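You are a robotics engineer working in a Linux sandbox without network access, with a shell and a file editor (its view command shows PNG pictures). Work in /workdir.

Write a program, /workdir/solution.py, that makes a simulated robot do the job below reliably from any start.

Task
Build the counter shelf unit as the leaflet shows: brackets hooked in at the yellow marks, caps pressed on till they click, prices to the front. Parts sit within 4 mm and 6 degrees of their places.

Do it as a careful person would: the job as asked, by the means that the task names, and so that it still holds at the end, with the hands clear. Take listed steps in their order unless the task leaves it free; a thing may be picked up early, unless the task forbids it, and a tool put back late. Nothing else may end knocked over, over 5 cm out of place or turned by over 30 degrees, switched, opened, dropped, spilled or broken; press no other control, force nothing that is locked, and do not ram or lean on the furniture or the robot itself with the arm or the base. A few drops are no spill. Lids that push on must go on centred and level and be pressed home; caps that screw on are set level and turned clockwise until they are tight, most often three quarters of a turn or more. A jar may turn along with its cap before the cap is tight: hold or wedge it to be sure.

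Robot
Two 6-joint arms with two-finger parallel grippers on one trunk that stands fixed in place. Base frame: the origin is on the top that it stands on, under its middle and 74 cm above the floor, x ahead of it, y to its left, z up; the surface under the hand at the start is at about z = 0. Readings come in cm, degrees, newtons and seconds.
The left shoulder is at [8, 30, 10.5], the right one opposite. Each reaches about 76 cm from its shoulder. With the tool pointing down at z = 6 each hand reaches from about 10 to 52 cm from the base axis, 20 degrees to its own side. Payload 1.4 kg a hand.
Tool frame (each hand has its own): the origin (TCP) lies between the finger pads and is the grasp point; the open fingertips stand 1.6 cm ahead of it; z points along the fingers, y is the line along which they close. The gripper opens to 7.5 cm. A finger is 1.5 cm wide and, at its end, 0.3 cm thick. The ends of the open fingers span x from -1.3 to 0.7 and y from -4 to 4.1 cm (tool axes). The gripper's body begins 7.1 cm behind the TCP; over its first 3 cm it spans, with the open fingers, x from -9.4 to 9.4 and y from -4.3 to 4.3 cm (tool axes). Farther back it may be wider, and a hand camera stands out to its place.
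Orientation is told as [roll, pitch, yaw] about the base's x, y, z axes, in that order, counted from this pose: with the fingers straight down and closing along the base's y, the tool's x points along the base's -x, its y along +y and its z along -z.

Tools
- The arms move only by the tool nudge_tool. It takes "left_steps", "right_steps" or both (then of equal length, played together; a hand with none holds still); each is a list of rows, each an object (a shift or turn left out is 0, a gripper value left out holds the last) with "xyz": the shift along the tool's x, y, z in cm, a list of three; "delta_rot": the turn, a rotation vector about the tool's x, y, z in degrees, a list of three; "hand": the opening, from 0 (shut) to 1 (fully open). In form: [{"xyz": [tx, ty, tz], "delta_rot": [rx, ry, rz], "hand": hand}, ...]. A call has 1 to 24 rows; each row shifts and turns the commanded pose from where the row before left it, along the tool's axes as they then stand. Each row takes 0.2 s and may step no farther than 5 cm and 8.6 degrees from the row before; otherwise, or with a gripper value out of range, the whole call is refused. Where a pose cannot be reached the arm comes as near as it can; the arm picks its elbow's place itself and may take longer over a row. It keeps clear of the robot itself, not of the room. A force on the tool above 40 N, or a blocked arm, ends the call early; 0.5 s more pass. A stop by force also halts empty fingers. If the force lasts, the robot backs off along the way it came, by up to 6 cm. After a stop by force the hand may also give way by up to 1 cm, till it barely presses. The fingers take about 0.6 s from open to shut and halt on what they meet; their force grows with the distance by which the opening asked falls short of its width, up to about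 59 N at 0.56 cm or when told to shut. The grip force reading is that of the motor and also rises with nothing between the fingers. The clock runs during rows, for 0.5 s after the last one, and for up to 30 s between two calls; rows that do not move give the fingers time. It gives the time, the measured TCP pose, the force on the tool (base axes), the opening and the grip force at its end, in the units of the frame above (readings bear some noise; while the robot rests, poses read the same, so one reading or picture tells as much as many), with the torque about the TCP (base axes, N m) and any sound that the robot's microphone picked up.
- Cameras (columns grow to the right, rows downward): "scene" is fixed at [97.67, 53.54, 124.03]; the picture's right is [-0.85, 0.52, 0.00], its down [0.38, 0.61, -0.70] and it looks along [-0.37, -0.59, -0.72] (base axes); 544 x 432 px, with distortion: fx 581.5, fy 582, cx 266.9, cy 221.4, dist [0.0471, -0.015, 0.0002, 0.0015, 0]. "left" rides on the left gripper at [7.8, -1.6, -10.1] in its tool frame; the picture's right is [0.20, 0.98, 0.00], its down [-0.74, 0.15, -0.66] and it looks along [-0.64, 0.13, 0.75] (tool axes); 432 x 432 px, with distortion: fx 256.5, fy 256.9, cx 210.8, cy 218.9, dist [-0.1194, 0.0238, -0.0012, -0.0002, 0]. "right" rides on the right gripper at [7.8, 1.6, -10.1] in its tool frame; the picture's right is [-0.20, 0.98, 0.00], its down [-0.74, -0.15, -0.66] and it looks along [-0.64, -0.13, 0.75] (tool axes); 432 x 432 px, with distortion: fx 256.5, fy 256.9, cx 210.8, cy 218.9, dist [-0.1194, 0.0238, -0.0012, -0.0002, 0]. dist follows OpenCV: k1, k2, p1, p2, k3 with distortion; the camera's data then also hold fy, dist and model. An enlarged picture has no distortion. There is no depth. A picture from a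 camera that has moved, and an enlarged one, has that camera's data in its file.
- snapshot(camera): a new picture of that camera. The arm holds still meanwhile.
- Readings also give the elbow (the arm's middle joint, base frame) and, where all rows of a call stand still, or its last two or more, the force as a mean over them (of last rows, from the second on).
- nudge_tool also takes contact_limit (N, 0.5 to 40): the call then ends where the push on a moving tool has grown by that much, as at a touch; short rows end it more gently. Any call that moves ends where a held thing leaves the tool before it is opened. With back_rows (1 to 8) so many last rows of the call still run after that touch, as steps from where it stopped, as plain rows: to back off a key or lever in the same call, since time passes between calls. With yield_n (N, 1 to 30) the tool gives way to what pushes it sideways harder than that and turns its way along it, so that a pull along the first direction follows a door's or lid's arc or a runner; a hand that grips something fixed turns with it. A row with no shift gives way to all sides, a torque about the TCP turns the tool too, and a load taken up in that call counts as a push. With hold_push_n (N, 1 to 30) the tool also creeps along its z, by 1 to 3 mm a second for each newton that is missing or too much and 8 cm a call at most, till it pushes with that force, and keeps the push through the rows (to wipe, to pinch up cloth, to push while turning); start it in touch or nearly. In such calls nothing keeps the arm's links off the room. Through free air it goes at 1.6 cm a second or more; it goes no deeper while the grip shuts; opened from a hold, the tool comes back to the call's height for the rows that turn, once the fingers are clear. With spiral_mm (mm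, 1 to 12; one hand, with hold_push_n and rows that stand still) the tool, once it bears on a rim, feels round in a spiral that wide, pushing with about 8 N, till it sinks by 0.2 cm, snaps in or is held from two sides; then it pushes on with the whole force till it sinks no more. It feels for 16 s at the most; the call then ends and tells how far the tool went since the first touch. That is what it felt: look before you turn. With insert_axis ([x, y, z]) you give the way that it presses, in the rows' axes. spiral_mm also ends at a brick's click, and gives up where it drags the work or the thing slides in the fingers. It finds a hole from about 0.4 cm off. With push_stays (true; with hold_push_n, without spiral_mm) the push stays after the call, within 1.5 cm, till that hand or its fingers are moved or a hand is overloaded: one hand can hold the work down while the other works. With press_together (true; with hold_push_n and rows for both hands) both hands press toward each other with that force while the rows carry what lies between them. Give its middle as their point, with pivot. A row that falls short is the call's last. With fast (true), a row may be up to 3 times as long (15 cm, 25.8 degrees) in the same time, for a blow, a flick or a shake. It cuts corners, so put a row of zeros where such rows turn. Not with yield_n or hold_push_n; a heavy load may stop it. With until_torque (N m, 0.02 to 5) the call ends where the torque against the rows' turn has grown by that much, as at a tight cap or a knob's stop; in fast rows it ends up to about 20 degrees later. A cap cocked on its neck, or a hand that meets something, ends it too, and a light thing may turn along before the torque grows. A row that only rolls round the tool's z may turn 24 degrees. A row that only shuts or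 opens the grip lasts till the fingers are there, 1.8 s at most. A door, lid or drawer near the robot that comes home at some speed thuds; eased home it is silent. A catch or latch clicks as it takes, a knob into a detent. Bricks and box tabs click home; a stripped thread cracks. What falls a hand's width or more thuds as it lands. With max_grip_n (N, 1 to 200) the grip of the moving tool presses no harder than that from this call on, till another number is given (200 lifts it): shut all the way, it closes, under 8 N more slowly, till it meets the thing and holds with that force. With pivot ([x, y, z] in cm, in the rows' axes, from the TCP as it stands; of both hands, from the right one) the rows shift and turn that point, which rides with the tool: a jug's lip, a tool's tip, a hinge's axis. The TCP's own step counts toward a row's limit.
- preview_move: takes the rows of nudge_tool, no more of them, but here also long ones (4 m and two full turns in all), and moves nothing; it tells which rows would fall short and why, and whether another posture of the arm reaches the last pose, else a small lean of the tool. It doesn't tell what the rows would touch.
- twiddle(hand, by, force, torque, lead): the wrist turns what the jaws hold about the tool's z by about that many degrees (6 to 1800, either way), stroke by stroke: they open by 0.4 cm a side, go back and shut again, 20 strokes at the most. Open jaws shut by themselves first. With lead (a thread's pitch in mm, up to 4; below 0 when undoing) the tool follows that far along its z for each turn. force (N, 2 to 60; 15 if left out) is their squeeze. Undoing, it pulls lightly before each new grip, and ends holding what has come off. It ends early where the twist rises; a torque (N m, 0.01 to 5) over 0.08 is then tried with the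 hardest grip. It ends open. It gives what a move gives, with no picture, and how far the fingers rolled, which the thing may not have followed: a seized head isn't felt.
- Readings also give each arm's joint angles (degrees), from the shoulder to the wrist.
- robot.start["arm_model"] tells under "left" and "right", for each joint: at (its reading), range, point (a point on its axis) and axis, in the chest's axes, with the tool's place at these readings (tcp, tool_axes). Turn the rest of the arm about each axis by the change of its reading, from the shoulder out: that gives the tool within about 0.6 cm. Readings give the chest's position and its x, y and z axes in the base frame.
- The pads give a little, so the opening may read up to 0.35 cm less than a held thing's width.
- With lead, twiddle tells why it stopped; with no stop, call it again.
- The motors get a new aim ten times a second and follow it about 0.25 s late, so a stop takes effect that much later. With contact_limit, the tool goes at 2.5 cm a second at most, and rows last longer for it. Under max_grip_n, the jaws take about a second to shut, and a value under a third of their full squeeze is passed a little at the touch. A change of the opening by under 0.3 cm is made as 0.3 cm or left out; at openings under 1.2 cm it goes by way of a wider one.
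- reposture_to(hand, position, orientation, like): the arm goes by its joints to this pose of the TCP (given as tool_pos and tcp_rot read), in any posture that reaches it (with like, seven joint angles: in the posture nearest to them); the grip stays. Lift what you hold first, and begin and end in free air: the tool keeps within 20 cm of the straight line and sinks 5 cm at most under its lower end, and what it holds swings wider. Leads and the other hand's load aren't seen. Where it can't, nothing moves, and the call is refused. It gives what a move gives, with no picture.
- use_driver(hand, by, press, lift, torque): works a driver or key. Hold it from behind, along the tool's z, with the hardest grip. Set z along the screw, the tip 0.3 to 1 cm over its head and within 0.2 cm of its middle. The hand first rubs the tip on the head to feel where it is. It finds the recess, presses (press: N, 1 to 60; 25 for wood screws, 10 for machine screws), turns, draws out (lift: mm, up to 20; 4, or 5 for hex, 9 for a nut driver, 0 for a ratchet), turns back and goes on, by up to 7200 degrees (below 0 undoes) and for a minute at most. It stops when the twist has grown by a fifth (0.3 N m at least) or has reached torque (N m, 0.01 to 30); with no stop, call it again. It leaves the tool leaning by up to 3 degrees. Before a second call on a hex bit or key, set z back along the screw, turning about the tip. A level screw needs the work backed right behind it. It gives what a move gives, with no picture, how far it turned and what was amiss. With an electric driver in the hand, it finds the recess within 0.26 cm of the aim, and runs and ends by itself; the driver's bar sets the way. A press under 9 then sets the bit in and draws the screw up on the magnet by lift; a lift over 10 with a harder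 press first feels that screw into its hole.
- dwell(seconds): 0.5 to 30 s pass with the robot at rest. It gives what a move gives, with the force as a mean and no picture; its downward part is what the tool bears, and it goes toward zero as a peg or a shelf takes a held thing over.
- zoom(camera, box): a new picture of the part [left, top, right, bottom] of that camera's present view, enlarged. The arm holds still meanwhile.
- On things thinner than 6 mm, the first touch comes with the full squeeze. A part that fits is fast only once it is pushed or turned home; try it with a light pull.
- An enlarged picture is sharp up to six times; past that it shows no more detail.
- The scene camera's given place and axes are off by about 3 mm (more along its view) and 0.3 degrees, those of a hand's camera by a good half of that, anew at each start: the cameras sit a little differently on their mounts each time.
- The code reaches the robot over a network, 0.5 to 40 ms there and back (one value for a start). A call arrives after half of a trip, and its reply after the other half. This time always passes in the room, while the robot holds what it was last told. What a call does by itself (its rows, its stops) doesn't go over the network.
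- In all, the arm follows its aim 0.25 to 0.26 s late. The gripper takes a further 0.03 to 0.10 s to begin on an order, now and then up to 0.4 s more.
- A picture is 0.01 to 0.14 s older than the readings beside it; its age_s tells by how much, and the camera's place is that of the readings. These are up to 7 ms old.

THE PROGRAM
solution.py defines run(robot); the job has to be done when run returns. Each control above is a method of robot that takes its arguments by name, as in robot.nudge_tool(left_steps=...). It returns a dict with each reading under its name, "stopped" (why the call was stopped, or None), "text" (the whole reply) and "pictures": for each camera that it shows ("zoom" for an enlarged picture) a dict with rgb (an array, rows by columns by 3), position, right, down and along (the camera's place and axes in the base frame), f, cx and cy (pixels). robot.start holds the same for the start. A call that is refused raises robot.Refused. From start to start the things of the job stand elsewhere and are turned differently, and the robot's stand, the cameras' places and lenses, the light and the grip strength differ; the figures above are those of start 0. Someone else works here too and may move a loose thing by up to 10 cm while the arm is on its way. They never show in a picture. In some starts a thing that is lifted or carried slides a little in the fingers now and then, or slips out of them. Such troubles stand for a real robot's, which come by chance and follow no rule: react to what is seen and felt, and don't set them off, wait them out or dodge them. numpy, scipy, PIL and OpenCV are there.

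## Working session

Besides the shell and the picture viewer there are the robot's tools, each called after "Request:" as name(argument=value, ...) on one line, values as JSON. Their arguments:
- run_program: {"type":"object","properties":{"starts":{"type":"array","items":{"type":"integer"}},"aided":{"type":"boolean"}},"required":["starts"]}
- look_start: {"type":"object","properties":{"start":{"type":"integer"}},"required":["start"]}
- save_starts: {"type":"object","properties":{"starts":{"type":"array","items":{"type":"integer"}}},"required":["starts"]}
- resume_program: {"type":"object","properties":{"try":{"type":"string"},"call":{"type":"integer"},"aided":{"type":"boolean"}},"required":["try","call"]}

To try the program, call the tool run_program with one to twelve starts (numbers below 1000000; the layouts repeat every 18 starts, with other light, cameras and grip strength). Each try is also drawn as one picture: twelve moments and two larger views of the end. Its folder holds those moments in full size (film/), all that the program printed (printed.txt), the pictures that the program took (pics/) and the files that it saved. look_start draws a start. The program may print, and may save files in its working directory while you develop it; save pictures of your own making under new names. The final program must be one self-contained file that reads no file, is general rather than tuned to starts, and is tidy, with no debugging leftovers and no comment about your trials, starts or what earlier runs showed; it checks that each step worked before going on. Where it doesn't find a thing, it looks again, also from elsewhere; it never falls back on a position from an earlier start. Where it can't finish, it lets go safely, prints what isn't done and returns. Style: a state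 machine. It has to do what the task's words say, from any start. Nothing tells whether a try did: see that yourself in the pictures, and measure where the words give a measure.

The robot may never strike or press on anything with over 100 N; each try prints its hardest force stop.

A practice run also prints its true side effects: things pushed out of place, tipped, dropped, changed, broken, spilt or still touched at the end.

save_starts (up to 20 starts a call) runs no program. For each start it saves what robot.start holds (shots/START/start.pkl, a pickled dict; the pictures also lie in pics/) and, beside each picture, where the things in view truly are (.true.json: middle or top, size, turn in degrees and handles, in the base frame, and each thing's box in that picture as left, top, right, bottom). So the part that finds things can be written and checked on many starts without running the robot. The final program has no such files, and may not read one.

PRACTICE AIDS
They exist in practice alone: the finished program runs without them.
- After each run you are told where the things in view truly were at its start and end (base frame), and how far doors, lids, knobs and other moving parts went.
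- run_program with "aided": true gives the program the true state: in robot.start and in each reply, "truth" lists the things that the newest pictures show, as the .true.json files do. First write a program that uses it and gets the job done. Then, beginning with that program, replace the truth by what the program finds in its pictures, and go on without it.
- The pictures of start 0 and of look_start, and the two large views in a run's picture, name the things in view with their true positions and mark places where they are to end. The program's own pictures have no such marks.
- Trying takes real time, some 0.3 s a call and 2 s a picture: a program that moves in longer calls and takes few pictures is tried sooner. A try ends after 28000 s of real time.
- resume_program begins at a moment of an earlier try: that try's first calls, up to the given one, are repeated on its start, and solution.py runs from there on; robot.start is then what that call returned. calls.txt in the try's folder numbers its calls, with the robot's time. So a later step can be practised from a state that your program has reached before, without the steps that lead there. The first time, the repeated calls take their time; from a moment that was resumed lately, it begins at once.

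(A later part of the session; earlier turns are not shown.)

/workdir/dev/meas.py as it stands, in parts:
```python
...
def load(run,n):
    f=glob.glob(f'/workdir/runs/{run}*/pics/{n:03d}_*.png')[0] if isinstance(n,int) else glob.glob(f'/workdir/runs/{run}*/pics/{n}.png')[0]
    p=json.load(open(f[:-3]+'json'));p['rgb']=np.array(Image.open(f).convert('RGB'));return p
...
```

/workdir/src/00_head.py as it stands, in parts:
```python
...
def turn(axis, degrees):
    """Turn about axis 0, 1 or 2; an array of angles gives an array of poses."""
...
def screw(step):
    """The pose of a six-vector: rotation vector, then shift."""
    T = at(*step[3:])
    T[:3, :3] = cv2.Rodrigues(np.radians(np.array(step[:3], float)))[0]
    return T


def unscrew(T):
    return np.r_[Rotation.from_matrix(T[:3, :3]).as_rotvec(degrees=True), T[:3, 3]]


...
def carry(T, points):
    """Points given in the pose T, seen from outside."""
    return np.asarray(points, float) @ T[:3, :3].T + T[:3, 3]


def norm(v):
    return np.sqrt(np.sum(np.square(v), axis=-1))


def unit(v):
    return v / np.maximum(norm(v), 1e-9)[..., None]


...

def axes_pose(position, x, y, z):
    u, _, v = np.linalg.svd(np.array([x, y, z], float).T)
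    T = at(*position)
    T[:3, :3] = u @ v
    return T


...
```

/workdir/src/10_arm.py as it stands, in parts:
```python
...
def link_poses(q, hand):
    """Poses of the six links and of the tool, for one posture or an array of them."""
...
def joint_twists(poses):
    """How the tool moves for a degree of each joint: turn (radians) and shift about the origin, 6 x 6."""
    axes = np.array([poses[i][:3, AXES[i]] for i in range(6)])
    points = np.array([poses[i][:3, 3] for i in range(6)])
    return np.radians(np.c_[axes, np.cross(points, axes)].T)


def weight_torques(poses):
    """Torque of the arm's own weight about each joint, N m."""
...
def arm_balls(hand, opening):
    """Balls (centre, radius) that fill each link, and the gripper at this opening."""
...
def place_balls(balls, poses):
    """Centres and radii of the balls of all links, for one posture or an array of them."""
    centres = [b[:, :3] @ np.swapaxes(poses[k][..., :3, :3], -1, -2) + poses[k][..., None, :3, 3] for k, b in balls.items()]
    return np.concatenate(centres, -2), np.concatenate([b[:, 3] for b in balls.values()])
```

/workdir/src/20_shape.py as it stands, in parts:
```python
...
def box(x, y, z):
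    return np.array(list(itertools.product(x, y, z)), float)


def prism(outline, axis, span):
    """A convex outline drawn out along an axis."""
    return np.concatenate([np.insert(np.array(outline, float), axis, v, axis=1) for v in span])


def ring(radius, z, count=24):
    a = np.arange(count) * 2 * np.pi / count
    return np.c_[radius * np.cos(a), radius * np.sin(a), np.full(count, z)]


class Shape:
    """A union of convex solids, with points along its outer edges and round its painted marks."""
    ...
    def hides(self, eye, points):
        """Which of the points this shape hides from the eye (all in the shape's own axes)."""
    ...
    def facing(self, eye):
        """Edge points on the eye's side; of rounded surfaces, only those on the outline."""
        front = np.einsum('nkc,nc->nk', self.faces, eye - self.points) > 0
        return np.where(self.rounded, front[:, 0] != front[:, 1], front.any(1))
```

View /workdir/tmp/a.png

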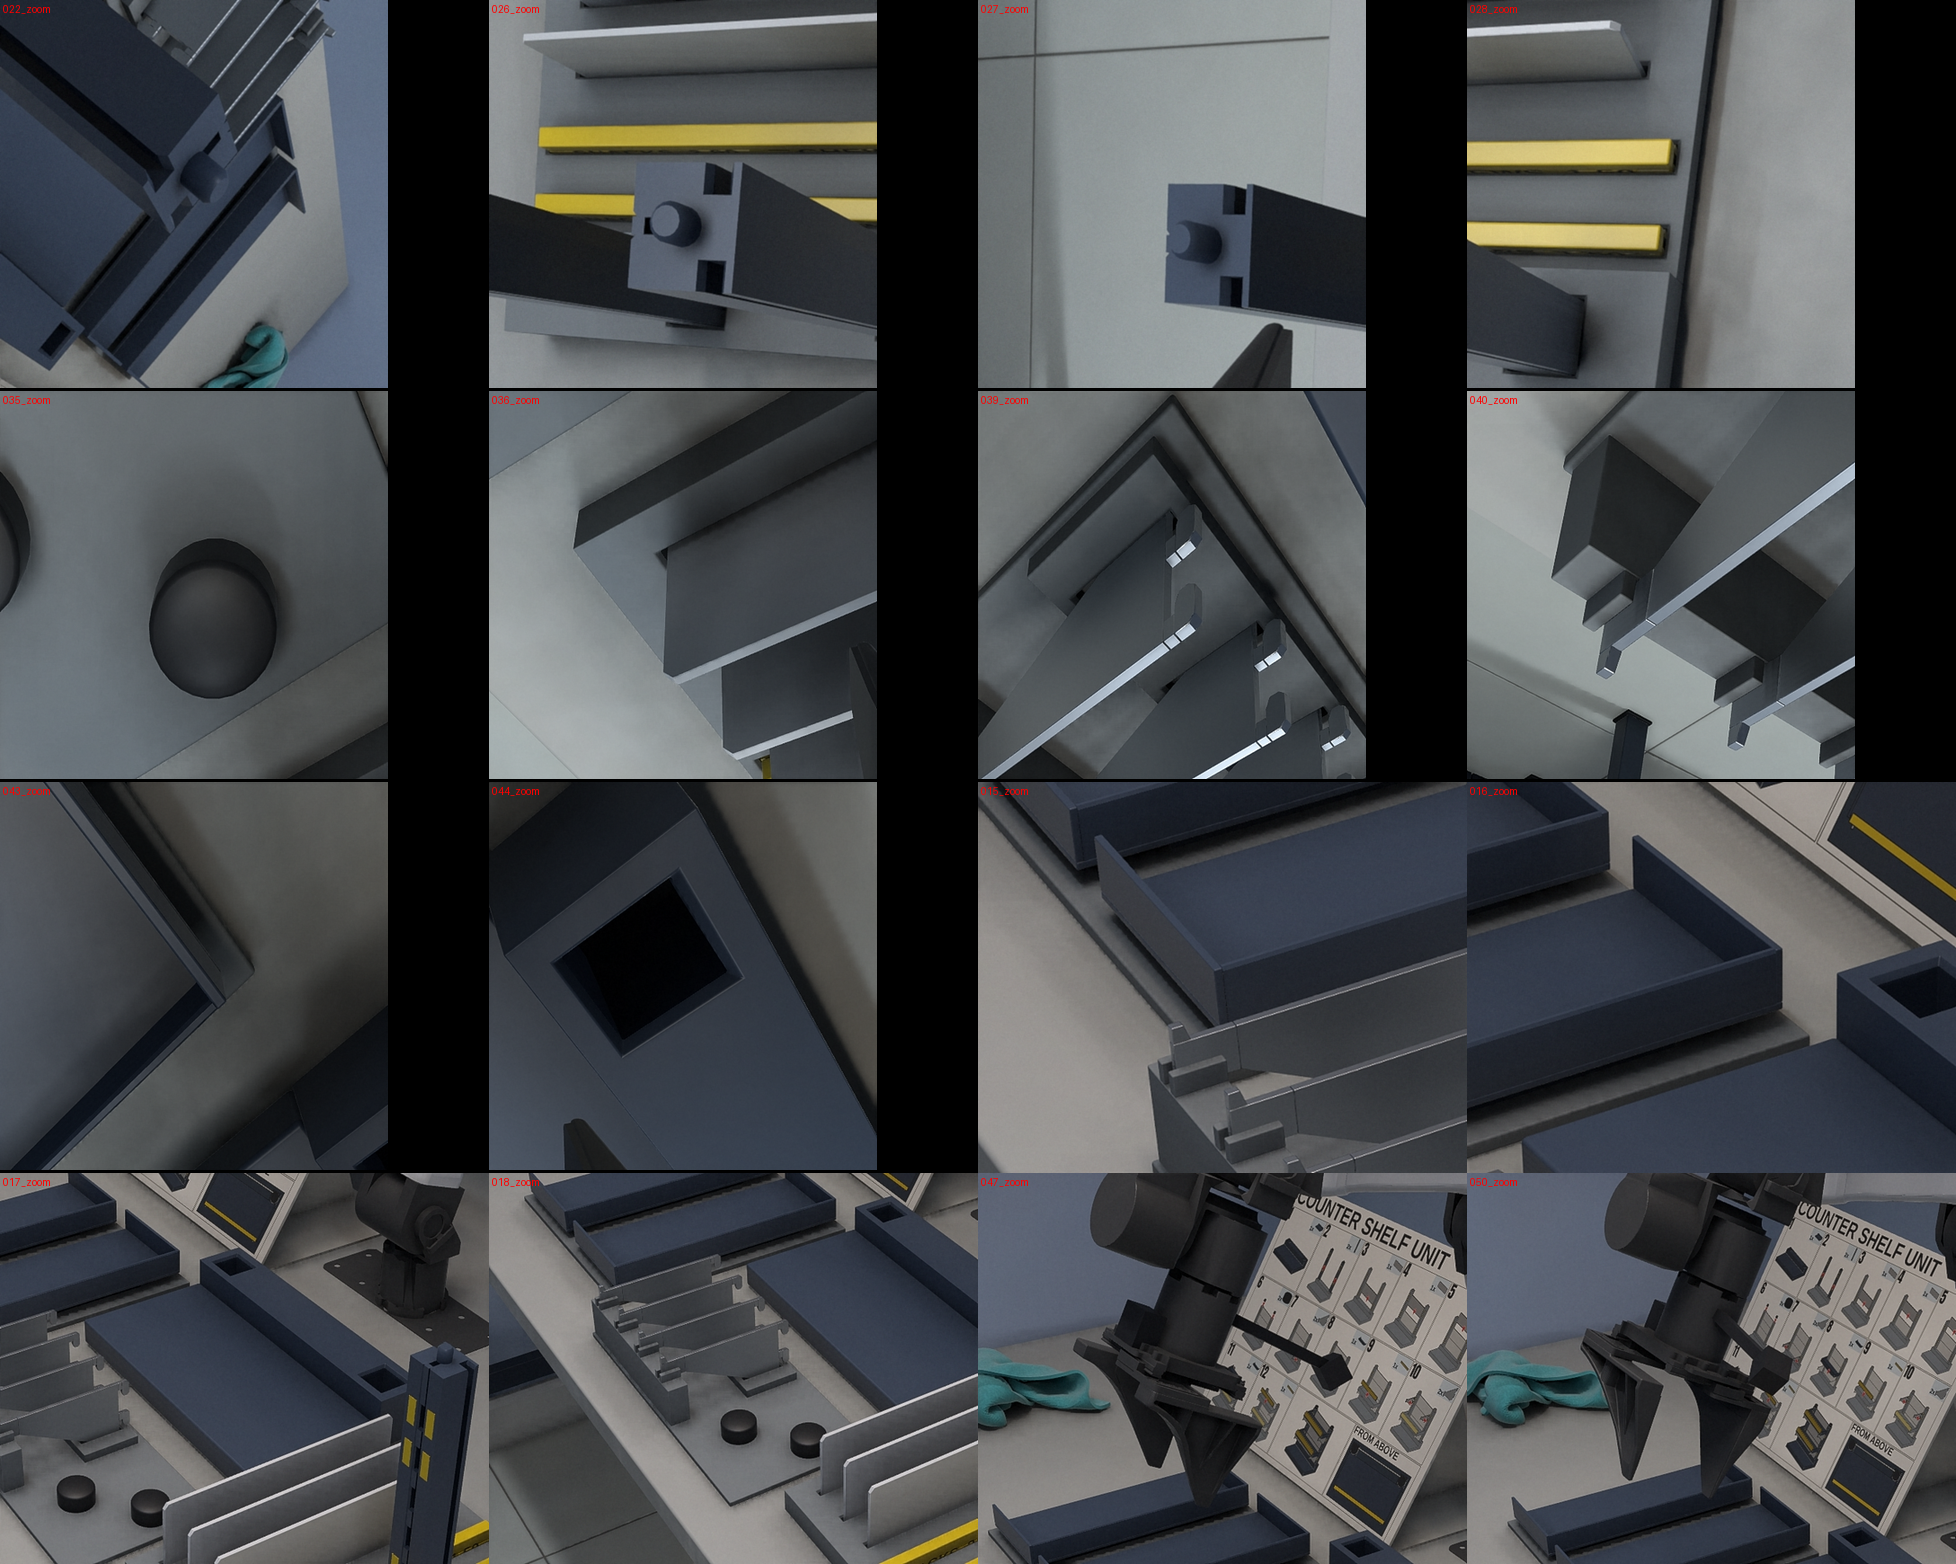

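```bash
cd /workdir && cat > dev/cad.py <<'E'
# parametric shapes, for refining the dimensions
DIM=dict(bL=13.5,bD=8.5,bH=2.5,bR=-4.1,bRH=5.1,sx=-6.3,sy=11,sw=1.6,sd=1.5,
 uD=1.3,uW=1.4,uH=26.0,g0=-1.1,g1=-0.6,gy=0.7,spr=0.45,sph=0.9,sph0=0.6,spr1=0.3,m0=0.47,m1=1.12,mz0=6.6,mz1=8.4,mp=3,mP=12,
 pL=10.2,pT=0.15,pH=7,pc=0.3, cR=1.5,cH=1.6,
 kT=0.15,kL=11,kH=5.2,kf=2,ks=9,kt=1.6,tb=10.6,th=0.6,n=0.4,nh=0.7,nt=0,hx=1.05,hh=1.4,hc=0.25,hp=3,
 sL=12.4,sD=5.1,sT=0.4,sl=0.4,sf=0.4,sH=2.4,
 rL=11.8,rW=0.5,rH=2.6,
 RX=12.4,RY=10.8,RH=2,RS=5.6,RT=4.4,
 tx0=-1.6,tx1=11.5,tY=13.45,tH=0.4,bx0=9.6,bx1=11.3,by0=-13.0,by1=2.9,bz=4.2,ox0=-0.8,ox1=2.9,oy=1.3,oz=1.2,
 BX=13.05,BY=12.3,BH=0.4)
def solids(D):
    d=type('D',(),D);S={}
    X=(d.sx-d.sd,d.sx+d.sd);z=(0,d.bRH);Y=(-d.bL,d.bL)
    S['base']=[box((d.bR,d.bD),Y,(0,d.bH)),box((-d.bD,X[0]),Y,z),box((X[1],d.bR),Y,z),box(X,(-d.sy+d.sw,d.sy-d.sw),z),box(X,(-d.bL,-d.sy-d.sw),z),box(X,(d.sy+d.sw,d.bL),z),box(X,Y,(0,4.8))],[]
    z=(0,d.uH);Y=(-d.uW,d.uW)
    marks=[(np.array([(d.uD,s*d.m0,h+d.mz0),(d.uD,s*d.m1,h+d.mz0),(d.uD,s*d.m1,h+d.mz1),(d.uD,s*d.m0,h+d.mz1)]),np.array([1.,0,0])) for s in (-1,1) for h in (0,d.mp,d.mP,d.mP+d.mp)]
    S['upright']=[box((d.g1,d.uD),Y,z),box((-d.uD,d.g0),Y,z),box((d.g0,d.g1),(-d.gy,d.gy),z),np.r_[ring(d.spr,d.uH),ring(d.spr,d.uH+d.sph0),ring(d.spr1,d.uH+d.sph)]],marks
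    L,c,H=d.pL,d.pc,d.pH
    S['panel']=[prism([(s*y,z) for s in (-1,1) for y,z in ((L-c,0),(L,c),(L,H-c),(L-c,H))],0,(-d.pT,d.pT))],[]
    S['cap']=[np.r_[ring(d.cR,0),ring(d.cR,d.cH)]],[]
    T=(-d.kT,d.kT)
    S['bracket']=[prism([(0,0),(d.ks,0),(d.ks,-d.kt),(d.kf,-d.kH),(0,-d.kH)],1,T),box((d.ks,d.kL),T,(-d.kt,0)),box((d.tb,d.kL),T,(0,d.th))],[]
    for z in (-d.nt,-d.nt-d.hp):
        S['bracket'][0].extend([box((-d.n,0),T,(z-d.nh,z)),prism([(-d.n,z),(-d.hx+d.hc,z),(-d.hx,z-d.hc),(-d.hx,z-d.hh+d.hc),(-d.hx+d.hc,z-d.hh),(-d.n,z-d.hh)],1,T)])
    X=(-d.sD,d.sD)
    S['shelf']=[box(X,(-d.sL,d.sL),(0,d.sT)),box((d.sD-d.sf,d.sD),(-d.sL,d.sL),(d.sT,d.sH))]+[box((-d.sD,d.sD-d.sf),(s*d.sL,s*(d.sL-d.sl)),(d.sT,d.sH)) for s in (-1,1)],[]
    S['rail']=[box((-d.rW,d.rW),(-d.rL,d.rL),(-d.rH,0))],[]
    S['rack']=[box((-d.RX,d.RX),(-d.RY,d.RS),(0,d.RH)),box((-d.RX,d.RX),(d.RS,d.RY),(0,d.RT))],[]
    S['tray']=[box((d.tx0,d.tx1),(-d.tY,d.tY),(0,d.tH)),box((d.bx0,d.bx1),(d.by0,d.by1),(d.tH,d.bz))]+[box((d.ox0,d.ox1),(y-d.oy,y+d.oy),(d.tH,d.oz)) for y in -11.35+4.2*np.arange(4)],[]
    S['board']=[box((-d.BX,d.BX),(-d.BY,d.BY),(0,d.BH))],[]
    return S
import os,json
if os.path.exists('/workdir/dev/dim.json'): DIM.update(json.load(open('/workdir/dev/dim.json')))
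SHAPES={k:Shape(*v) for k,v in solids(DIM).items()}
HOMES = {'upright 1': ('rack', at(2, 8.1, 0.4)), 'upright 2': ('rack', at(-8, 8.1, 0.4)),
         **{f'panel {k + 1}': ('rack', at(0, -2.4 - 3.3 * k, 0.4) @ turn(2, 90)) for k in range(3)},
         **{f'rail {k + 1}': ('rack', at(0, 0.9 + 3.2 * k, 3.0) @ turn(2, 90)) for k in range(2)},
         **{f'bracket {k + 1}': ('tray', at(0, 1.25 - 4.2 * k, 5.8)) for k in range(4)}}
def shape_of(name): return SHAPES[name.split()[0]]
E
cat > src/30_world.py <<'E'


# ---------------------------------------------------------------- what is known of the world

def spread(tilt, yaw, across, up):
    return np.array([tilt, tilt, yaw, across, across, up], float)


def body_twists(T):
    """How a body moves for a unit of each of its own six steps: turn (radians) and shift about the origin."""
    turns = np.radians(T[:3, :3].T)
    return np.block([[turns, np.cross(T[:3, 3], turns)], [np.zeros((3, 3)), T[:3, :3].T]]).T


def joint_error_terms(q, hand):
    """What a joint's true angle may owe to its zero, to bending under weight and to play, 6 x 16."""
    torques = weight_torques(link_poses(q, hand))
    return np.c_[np.eye(6), np.diag(torques)[:, 1:], np.diag(np.tanh(torques / 0.05))[:, 1:]]


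JOINT_ERROR = np.zeros(16)
JOINT_ERROR_SPREAD = np.r_[[1.5] * 6, 0.15, 0.15, 1, 1, 0.01, [0.4] * 5]
PLAY = np.array([0.2, 0.2, 0.2, 0.4, 0.4, 0.4])


class World:
    """One Kalman filter over the things' poses, the cameras' mounts and the arms' joint errors."""

    def __init__(self):
        self.value, self.slot, self.parent = {}, {}, {}
        self.cov = np.zeros((0, 0))
        self.joints, self.opening = {}, {}

    def put(self, name, value, sigma, parent=None):
        """Take up a value, forgetting what was known of it."""
        if name not in self.slot:
            self.slot[name] = slice(len(self.cov), len(self.cov) + len(sigma))
            self.cov = np.pad(self.cov, (0, len(sigma)))
        slot = self.slot[name]
        self.value[name], self.parent[name] = np.array(value, float), parent
        self.cov[slot], self.cov[:, slot] = 0, 0
        self.loosen(name, sigma)

    def loosen(self, name, sigma):
        self.cov[self.slot[name], self.slot[name]] += np.diag(np.square(sigma))

    def shift(self, step):
        for name, slot in self.slot.items():
            value = self.value[name]
            self.value[name] = value @ screw(step[slot]) if value.ndim == 2 else value + step[slot]

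    def things(self):
        return [name for name in self.value if name.split()[0] in SHAPES]

    def true_joints(self, hand, read):
        return read + joint_error_terms(read, hand) @ self.value[hand + ' error'] + self.value[hand + ' play']

    def frame(self, name):
        """The pose of a thing, tool or camera, and its twist for a unit of each unknown."""
        twists = np.zeros((6, len(self.cov)))
        if name is None:
            return np.eye(4), twists
        if name in SIDE:
            poses = link_poses(self.true_joints(name, self.joints[name]), name)
            twists[:, self.slot[name + ' play']] = joint_twists(poses)
            twists[:, self.slot[name + ' error']] = joint_twists(poses) @ joint_error_terms(self.joints[name], name)
            return poses[6], twists
        T, twists = self.frame(self.parent[name])
        T = T @ self.value[name]
        twists[:, self.slot[name]] = body_twists(T)
        return T, twists

    def pose(self, name):
        return self.frame(name)[0]

    def hidden(self, eye, points):
        """Which points a thing or an arm hides from the eye."""
        hidden = np.zeros(len(points), bool)
        for name in self.things():
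            back = inv(self.pose(name))
            hidden[~hidden] = shape_of(name).hides(carry(back, eye), carry(back, points[~hidden]))
        for hand in self.joints:
            poses = link_poses(self.true_joints(hand, self.joints[hand]), hand)
            centres, radii = place_balls(arm_balls(hand, self.opening[hand]), poses)
            apart = norm(centres - eye) > 6
            centres, radii, rays = centres[apart] - eye, radii[apart], points[~hidden] - eye
            along = unit(rays) @ centres.T
            hit = (norm(centres) ** 2 - along ** 2 < radii ** 2) & (along > 0) & (along < norm(rays)[:, None])
            hidden[~hidden] = hit.any(1)
        return hidden
E
cat > src/40_vision.py <<'E'


# ---------------------------------------------------------------- fitting shapes to pictures

class View:
    """A picture, with the lens that took it."""

    def __init__(self, camera, picture):
        self.camera, self.rgb = camera, picture['rgb']
        self.image = cv2.GaussianBlur(self.rgb.astype(np.float32), (0, 0), 0.7)
        self.size = np.array(self.rgb.shape[1::-1])
        self.focal = np.array([picture['f'], picture.get('fy', picture['f'])])
        self.centre = np.array([picture['cx'], picture['cy']])
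        self.dist = np.zeros(5) if picture.get('dist') is None else np.array(picture['dist'])
        self.grain = max(np.median(norm(self.image[:, 2:] - self.image[:, :-2])) / 2, 0.3)

    def pixels(self, points):
        """Pixels of points in the camera's axes; far outside the picture for what lies out of sight."""
        flat = points[..., :2] / np.maximum(points[..., 2:], 1e-3)
        x, y = np.moveaxis(flat.clip(-3, 3), -1, 0)
        k1, k2, p1, p2, k3 = self.dist
        r = x * x + y * y
        scale = np.where(r < 1.6 * norm(self.size / 2 / self.focal) ** 2, 1 + r * (k1 + r * (k2 + r * k3)), 1)
        return np.stack([x * scale + 2 * p1 * x * y + p2 * (r + 2 * x * x),
                         y * scale + 2 * p2 * x * y + p1 * (r + 2 * y * y)], -1) * self.focal + self.centre

    def shows(self, pixels, rim=4):
        return ((pixels > rim) & (pixels < self.size - 1 - rim)).all(-1)

    def colours(self, pixels):
        pixels = pixels.astype(np.float32)
        return cv2.remap(self.image, pixels[..., 0], pixels[..., 1], cv2.INTER_LINEAR, borderMode=cv2.BORDER_REPLICATE)

    def steps_across(self, pixels, normals, reach):
        """The clearest steps of colour along each normal: their offsets in pixels and their weights."""
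        offsets = np.arange(-reach - 2, reach + 3)
        line = pixels[:, None] + offsets[:, None] * normals[:, None]
        along = (normals[:, ::-1] * (1, -1))[:, None]
        profile = np.mean([self.colours(line + t * along) for t in (-3, -1.5, 0, 1.5, 3)], axis=0)
        slope = norm(profile[:, 2:] - profile[:, :-2]) / 2
        before, here, after = slope[:, :-2], slope[:, 1:-1], slope[:, 2:]
        strength = np.maximum(here - 0.9 * self.grain, 0) * ((here > before) & (here >= after))
        weights = strength / (strength + self.grain + 0.02 * profile[:, 2:-2].mean(2))
        places = offsets[2:-2] + (0.5 * (after - before) / np.maximum(2 * here - before - after, 1e-6)).clip(-1, 1)
        best = np.argsort(-weights, axis=1)[:, :min(2 + reach // 5, 8)]
        return np.take_along_axis(places, best, 1), np.take_along_axis(weights, best, 1)


class Outline:
    """The visible edge points of some things in a view, and how far each moves across its edge per unknown."""

    def __init__(self, world, view, names, spacing=6):
        camera, camera_twists = world.frame(view.camera)
        eye, back, rows, self.twists = camera[:3, 3], inv(camera), [], []
        for number, name in enumerate(names):
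            shape, (T, twists) = shape_of(name), world.frame(name)
            k = np.flatnonzero(shape.facing(carry(inv(T), eye)))
            pixels = view.pixels(carry(back @ T, shape.points[k]))
            run = view.pixels(carry(back @ T, shape.points[k] + Shape.STEP * shape.tangents[k])) - pixels
            stride = 2 ** np.round(np.log2(spacing / (norm(run) + 1e-3))).clip(0, 8)
            long_enough = (shape.inset[k] * norm(run) / Shape.STEP > 2) | name.startswith('cap')
            keep = view.shows(pixels) & (shape.rank[k] % stride == 0) & long_enough
            k = k[keep]
            rows.append(np.c_[carry(T, shape.points[k]), carry(T, shape.points[k] + 0.02 * shape.outward[k]), pixels[keep],
                              unit(run[keep])[:, ::-1] * (1, -1), np.full(len(k), number), shape.edge[k]])
            self.twists.append(twists - camera_twists)
        rows = np.concatenate(rows)
        rows = rows[~world.hidden(eye, rows[:, 3:6])]
        self.points, self.pixels, self.normals = rows[:, :3], rows[:, 6:8], rows[:, 8:10]
        self.owner, self.edge = rows[:, 10].astype(int), rows[:, 11].astype(int)
        self.pull = np.stack([((view.pixels(carry(back, self.points + 0.01 * e)) - self.pixels) * self.normals).sum(1) / 0.01
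                              for e in np.eye(3)], 1)
        moments = np.c_[np.cross(self.points, self.pull), self.pull]
        self.slopes = np.concatenate([moments[self.owner == n] @ twists for n, twists in enumerate(self.twists)])
        _, which, counts = np.unique(self.owner * 10000 + self.edge, return_inverse=True, return_counts=True)
        self.blur = np.hypot(1.0, 0.025 * norm(self.pull))
        self.variance = 0.3 ** 2 + (0.2 ** 2 + (0.015 * norm(self.pull)) ** 2) * np.maximum(counts[which] / 2, 1)


def fit(world, views, names, starts=24, need=0.5):
    """Fit the things' edges to the views. The world takes the result if at least that share of the edges is met.

    Gives, for each thing, the number of its edge points in sight and the share of them that met an edge.
    """
    before = dict(world.value)
    values, vectors = np.linalg.eigh(world.cov)
    root = vectors * np.sqrt(values.clip(0))
    state = np.zeros(len(root))
    for stage in range(3):
        outlines = [(view, Outline(world, view, names, 6 if stage else 10)) for view in views]
        outlines = [(view, o) for view, o in outlines if len(o.points)]
        if sum(len(o.points) for _, o in outlines) < 8:
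            world.value = before
            return {name: (0, 0.0) for name in names}
        slopes, blur, variance, owner = (np.concatenate([getattr(o, key) for _, o in outlines])
                                         for key in ('slopes', 'blur', 'variance', 'owner'))
        slopes = slopes @ root
        values, basis = np.linalg.eigh(slopes.T @ (slopes / variance[:, None]))
        basis = basis[:, values >= min(0.01, values.max())]
        slopes = slopes @ basis
        doubt = np.percentile(norm(slopes), 80)
        reach = int(np.clip(3 * doubt + 3, 5, (90, 10, 5)[stage]))
        places, weights = map(np.concatenate, zip(*[view.steps_across(o.pixels, o.normals, reach) for view, o in outlines]))
        origin = basis.T @ state
        count = (starts, 4, 1)[stage]
        steps = RNG.normal(size=(count, len(origin))) * (np.arange(count) > 3)[:, None]
        widths = reach / 3 * 0.5 ** (np.arange(count) % 4)
        for shrink in (1, 1, 0.7, 0.5, 0.35, 0.25, 0.15, 0.1, 0, 0, 0):
            width = np.maximum(widths[:, None] * shrink, blur)
            misses = places - (steps @ slopes.T)[..., None]
            nearness = weights * np.exp(-0.5 * (misses / width[..., None]) ** 2)
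            match = nearness.max(2)
            aims = places[np.arange(len(places)), nearness.argmax(2)]
            trust = match / (match + 0.25) / (variance * width / blur)
            info = (slopes.T * trust[:, None]) @ slopes + np.eye(len(origin))
            steps = np.linalg.solve(info, ((trust * aims) @ slopes - origin)[..., None])[..., 0]
        best = np.argmax(match.mean(1) * min(len(places), 300) - 0.5 * ((steps + origin) ** 2).sum(1))
        state = state + basis @ steps[best]
        world.value = dict(before)
        world.shift(root @ state)
    met = match[best] > 0.15
    if met.mean() >= need:
        gain = root @ basis
        world.cov = world.cov - gain @ (np.eye(len(origin)) - np.linalg.inv(info[best])) @ gain.T
    else:
        world.value = before
    return {name: (int((owner == n).sum()), met[owner == n].sum() / max((owner == n).sum(), 1)) for n, name in enumerate(names)}
E
cat > dev/lib.py <<'E'
import os
os.environ.setdefault('OMP_NUM_THREADS','1');os.environ.setdefault('OPENBLAS_NUM_THREADS','1')
import glob,json,pickle,time
for _f in sorted(glob.glob('/workdir/src/*.py')):
    exec(compile(open(_f).read(),_f,'exec'))
    if _f.endswith('20_shape.py') and not os.path.exists('/workdir/src/25_parts.py'): exec(compile(open('/workdir/dev/cad.py').read(),'/workdir/dev/cad.py','exec'))
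from PIL import Image
np.set_printoptions(precision=2,suppress=True,linewidth=170)
def campose(p): return axes_pose(p['position'],p['right'],p['down'],p['along'])
def load(run,n):
    f=glob.glob(f'/workdir/runs/{run}*/pics/{n:03d}_*.png')[0] if isinstance(n,int) else glob.glob(f'/workdir/runs/{run}*/pics/{n}.png')[0]
    p=json.load(open(f[:-3]+'json'));p['rgb']=np.array(Image.open(f).convert('RGB'));return p
def overlay(w,v,names=None,s=1.5,gamma=0.7,balls=False,spacing=4):
    im=cv2.resize((255*(v.rgb/255.)**gamma).astype(np.uint8),None,fx=s,fy=s,interpolation=cv2.INTER_CUBIC)
    o=Outline(w,v,names or w.things(),spacing)
    if len(o.points):
        pl,we=v.steps_across(o.pixels,o.normals,4);ok=(we*np.exp(-.5*(pl/o.blur[:,None])**2)).max(1)>0.15
        for p,k in zip(o.pixels,ok): cv2.circle(im,tuple(((p+.5)*s*16-8).astype(int).tolist()),12,(0,255,0) if k else (255,0,0),-1,cv2.LINE_AA,4)
    if balls:
        for h in w.joints:
            c,r=place_balls(arm_balls(h,w.opening[h]),link_poses(w.true_joints(h,w.joints[h]),h));c=carry(inv(w.pose(v.camera)),c)
            for x,rr in zip(c,r):
                if x[2]>rr+2:
                    a=unit(np.cross(x,(0,1,0.)));b=unit(np.cross(x,a));t=np.linspace(0,6.283,24)[:,None]
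                    cv2.polylines(im,[(v.pixels(x+rr*(a*np.cos(t)+b*np.sin(t)))*s).astype(np.int32)],True,(255,255,0),1,cv2.LINE_AA)
    return im
def tile(ims,cols,out='a'):
    R=[]
    for k in range(0,len(ims),cols):
        r=ims[k:k+cols];h=max(i.shape[0] for i in r);R.append(np.hstack([np.pad(i,((0,h-i.shape[0]),(0,4),(0,0))) for i in r]))
    w=max(i.shape[1] for i in R);Image.fromarray(np.vstack([np.pad(i,((0,4),(0,w-i.shape[1]),(0,0))) for i in R])).save(out if '.' in out else '/workdir/tmp/'+out+'.png')
def short(res): return ' '.join('%s:%d/%.2f'%(k.replace(' ',''),*v) for k,v in res.items() if v[0])
E
cat > dev/t.py <<'E'
from lib import *
for t in json.load(open('/workdir/shots/2/pics/000_scene.true.json'))['things']: print(t['name'],t['centre'],t['yaw'])
p=load('005','000_scene');w=World()
w.put('scene camera',campose(p),[.3,.3,.3,.3,.3,.6])
K=at(27.8,-26.5)
w.put('base',K,spread(0,1,.3,0));w.put('rack',K@at(8.7,26.6),spread(0,1,.3,0));w.put('tray',K@at(13.1,-.35),spread(0,1,.3,0));w.put('board',K@at(8.7,-29.5),spread(0,1,.3,0))
for n,(par,T) in HOMES.items(): w.put(n,T,spread(1,.3,.05,.02),par)
for k,y in enumerate((-22.8,-35.2)): w.put(f'shelf {k+1}',K@at(8.7,y,1.5)@turn(2,90),spread(0.2,1,.3,0.05))
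V=[View('scene camera',load('005',n)) for n in range(4,20)]
for g in (['base'],['rack']+[n for n in HOMES if HOMES[n][0]=='rack'],['tray']+[n for n in HOMES if HOMES[n][0]=='tray'],['shelf 1'],['shelf 2'],['board']):
    t=time.time();print(short(fit(w,V,g,need=0.2)),time.time()-t,unscrew(w.pose(g[0])))
tile([overlay(w,v,s=1.15) for v in V[:2]+V[3:4]+V[5:8]+V[9:10]+V[11:13]],3)
E
cd dev && python t.py
```

```text
shelf unit base [27.8, -26.5, 2.6] 90.0
slotted upright [38.5, 8.2, 13.9] 90.0
slotted upright [28.5, 8.2, 13.9] 90.0
back panel [36.5, -8.9, 3.9] 180.0
back panel [36.5, -5.6, 3.9] 180.0
back panel [36.5, -2.3, 3.9] 180.0
shelf bracket [45.9, -38.2, 3.5] 90.0
shelf bracket [45.9, -34.0, 3.5] 90.0
small shelf [35.7, -61.7, 2.3] -180.0
price rail [36.5, 1.0, 1.7] -180.0
shelf bracket [45.9, -29.8, 3.5] 90.0
shelf bracket [45.9, -25.6, 3.5] 90.0
small shelf [35.7, -49.3, 2.3] -180.0
price rail [36.5, 4.2, 1.7] -180.0
post cap [47.9, -20.0, 1.3] 90.0
post cap [43.9, -15.5, 1.3] 90.0
base:1456/0.98 0.247511625289917 [  0.     0.     0.26  27.73 -26.47   0.  ]
rack:892/0.88 upright1:2127/0.96 upright2:778/0.92 panel1:488/1.00 panel2:626/0.99 panel3:650/0.99 rail1:522/1.00 rail2:221/1.00 0.9908647537231445 [ 0.    0.    0.18 36.54  0.16  0.  ]
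tray:1165/0.76 bracket1:597/0.97 bracket2:495/0.98 bracket3:388/0.98 bracket4:307/0.93 0.4698312282562256 [  0.     0.     0.58  40.9  -26.92  -0.  ]
shelf1:1223/0.85 0.18546485900878906 [ -0.42   1.06  89.75  36.02 -49.17   1.64]
shelf2:678/0.88 0.1700754165649414 [  0.73  -0.15  89.87  36.16 -61.62   1.44]
board:537/0.99 0.16532421112060547 [ -0.     0.     0.64  36.11 -55.87   0.  ]
```

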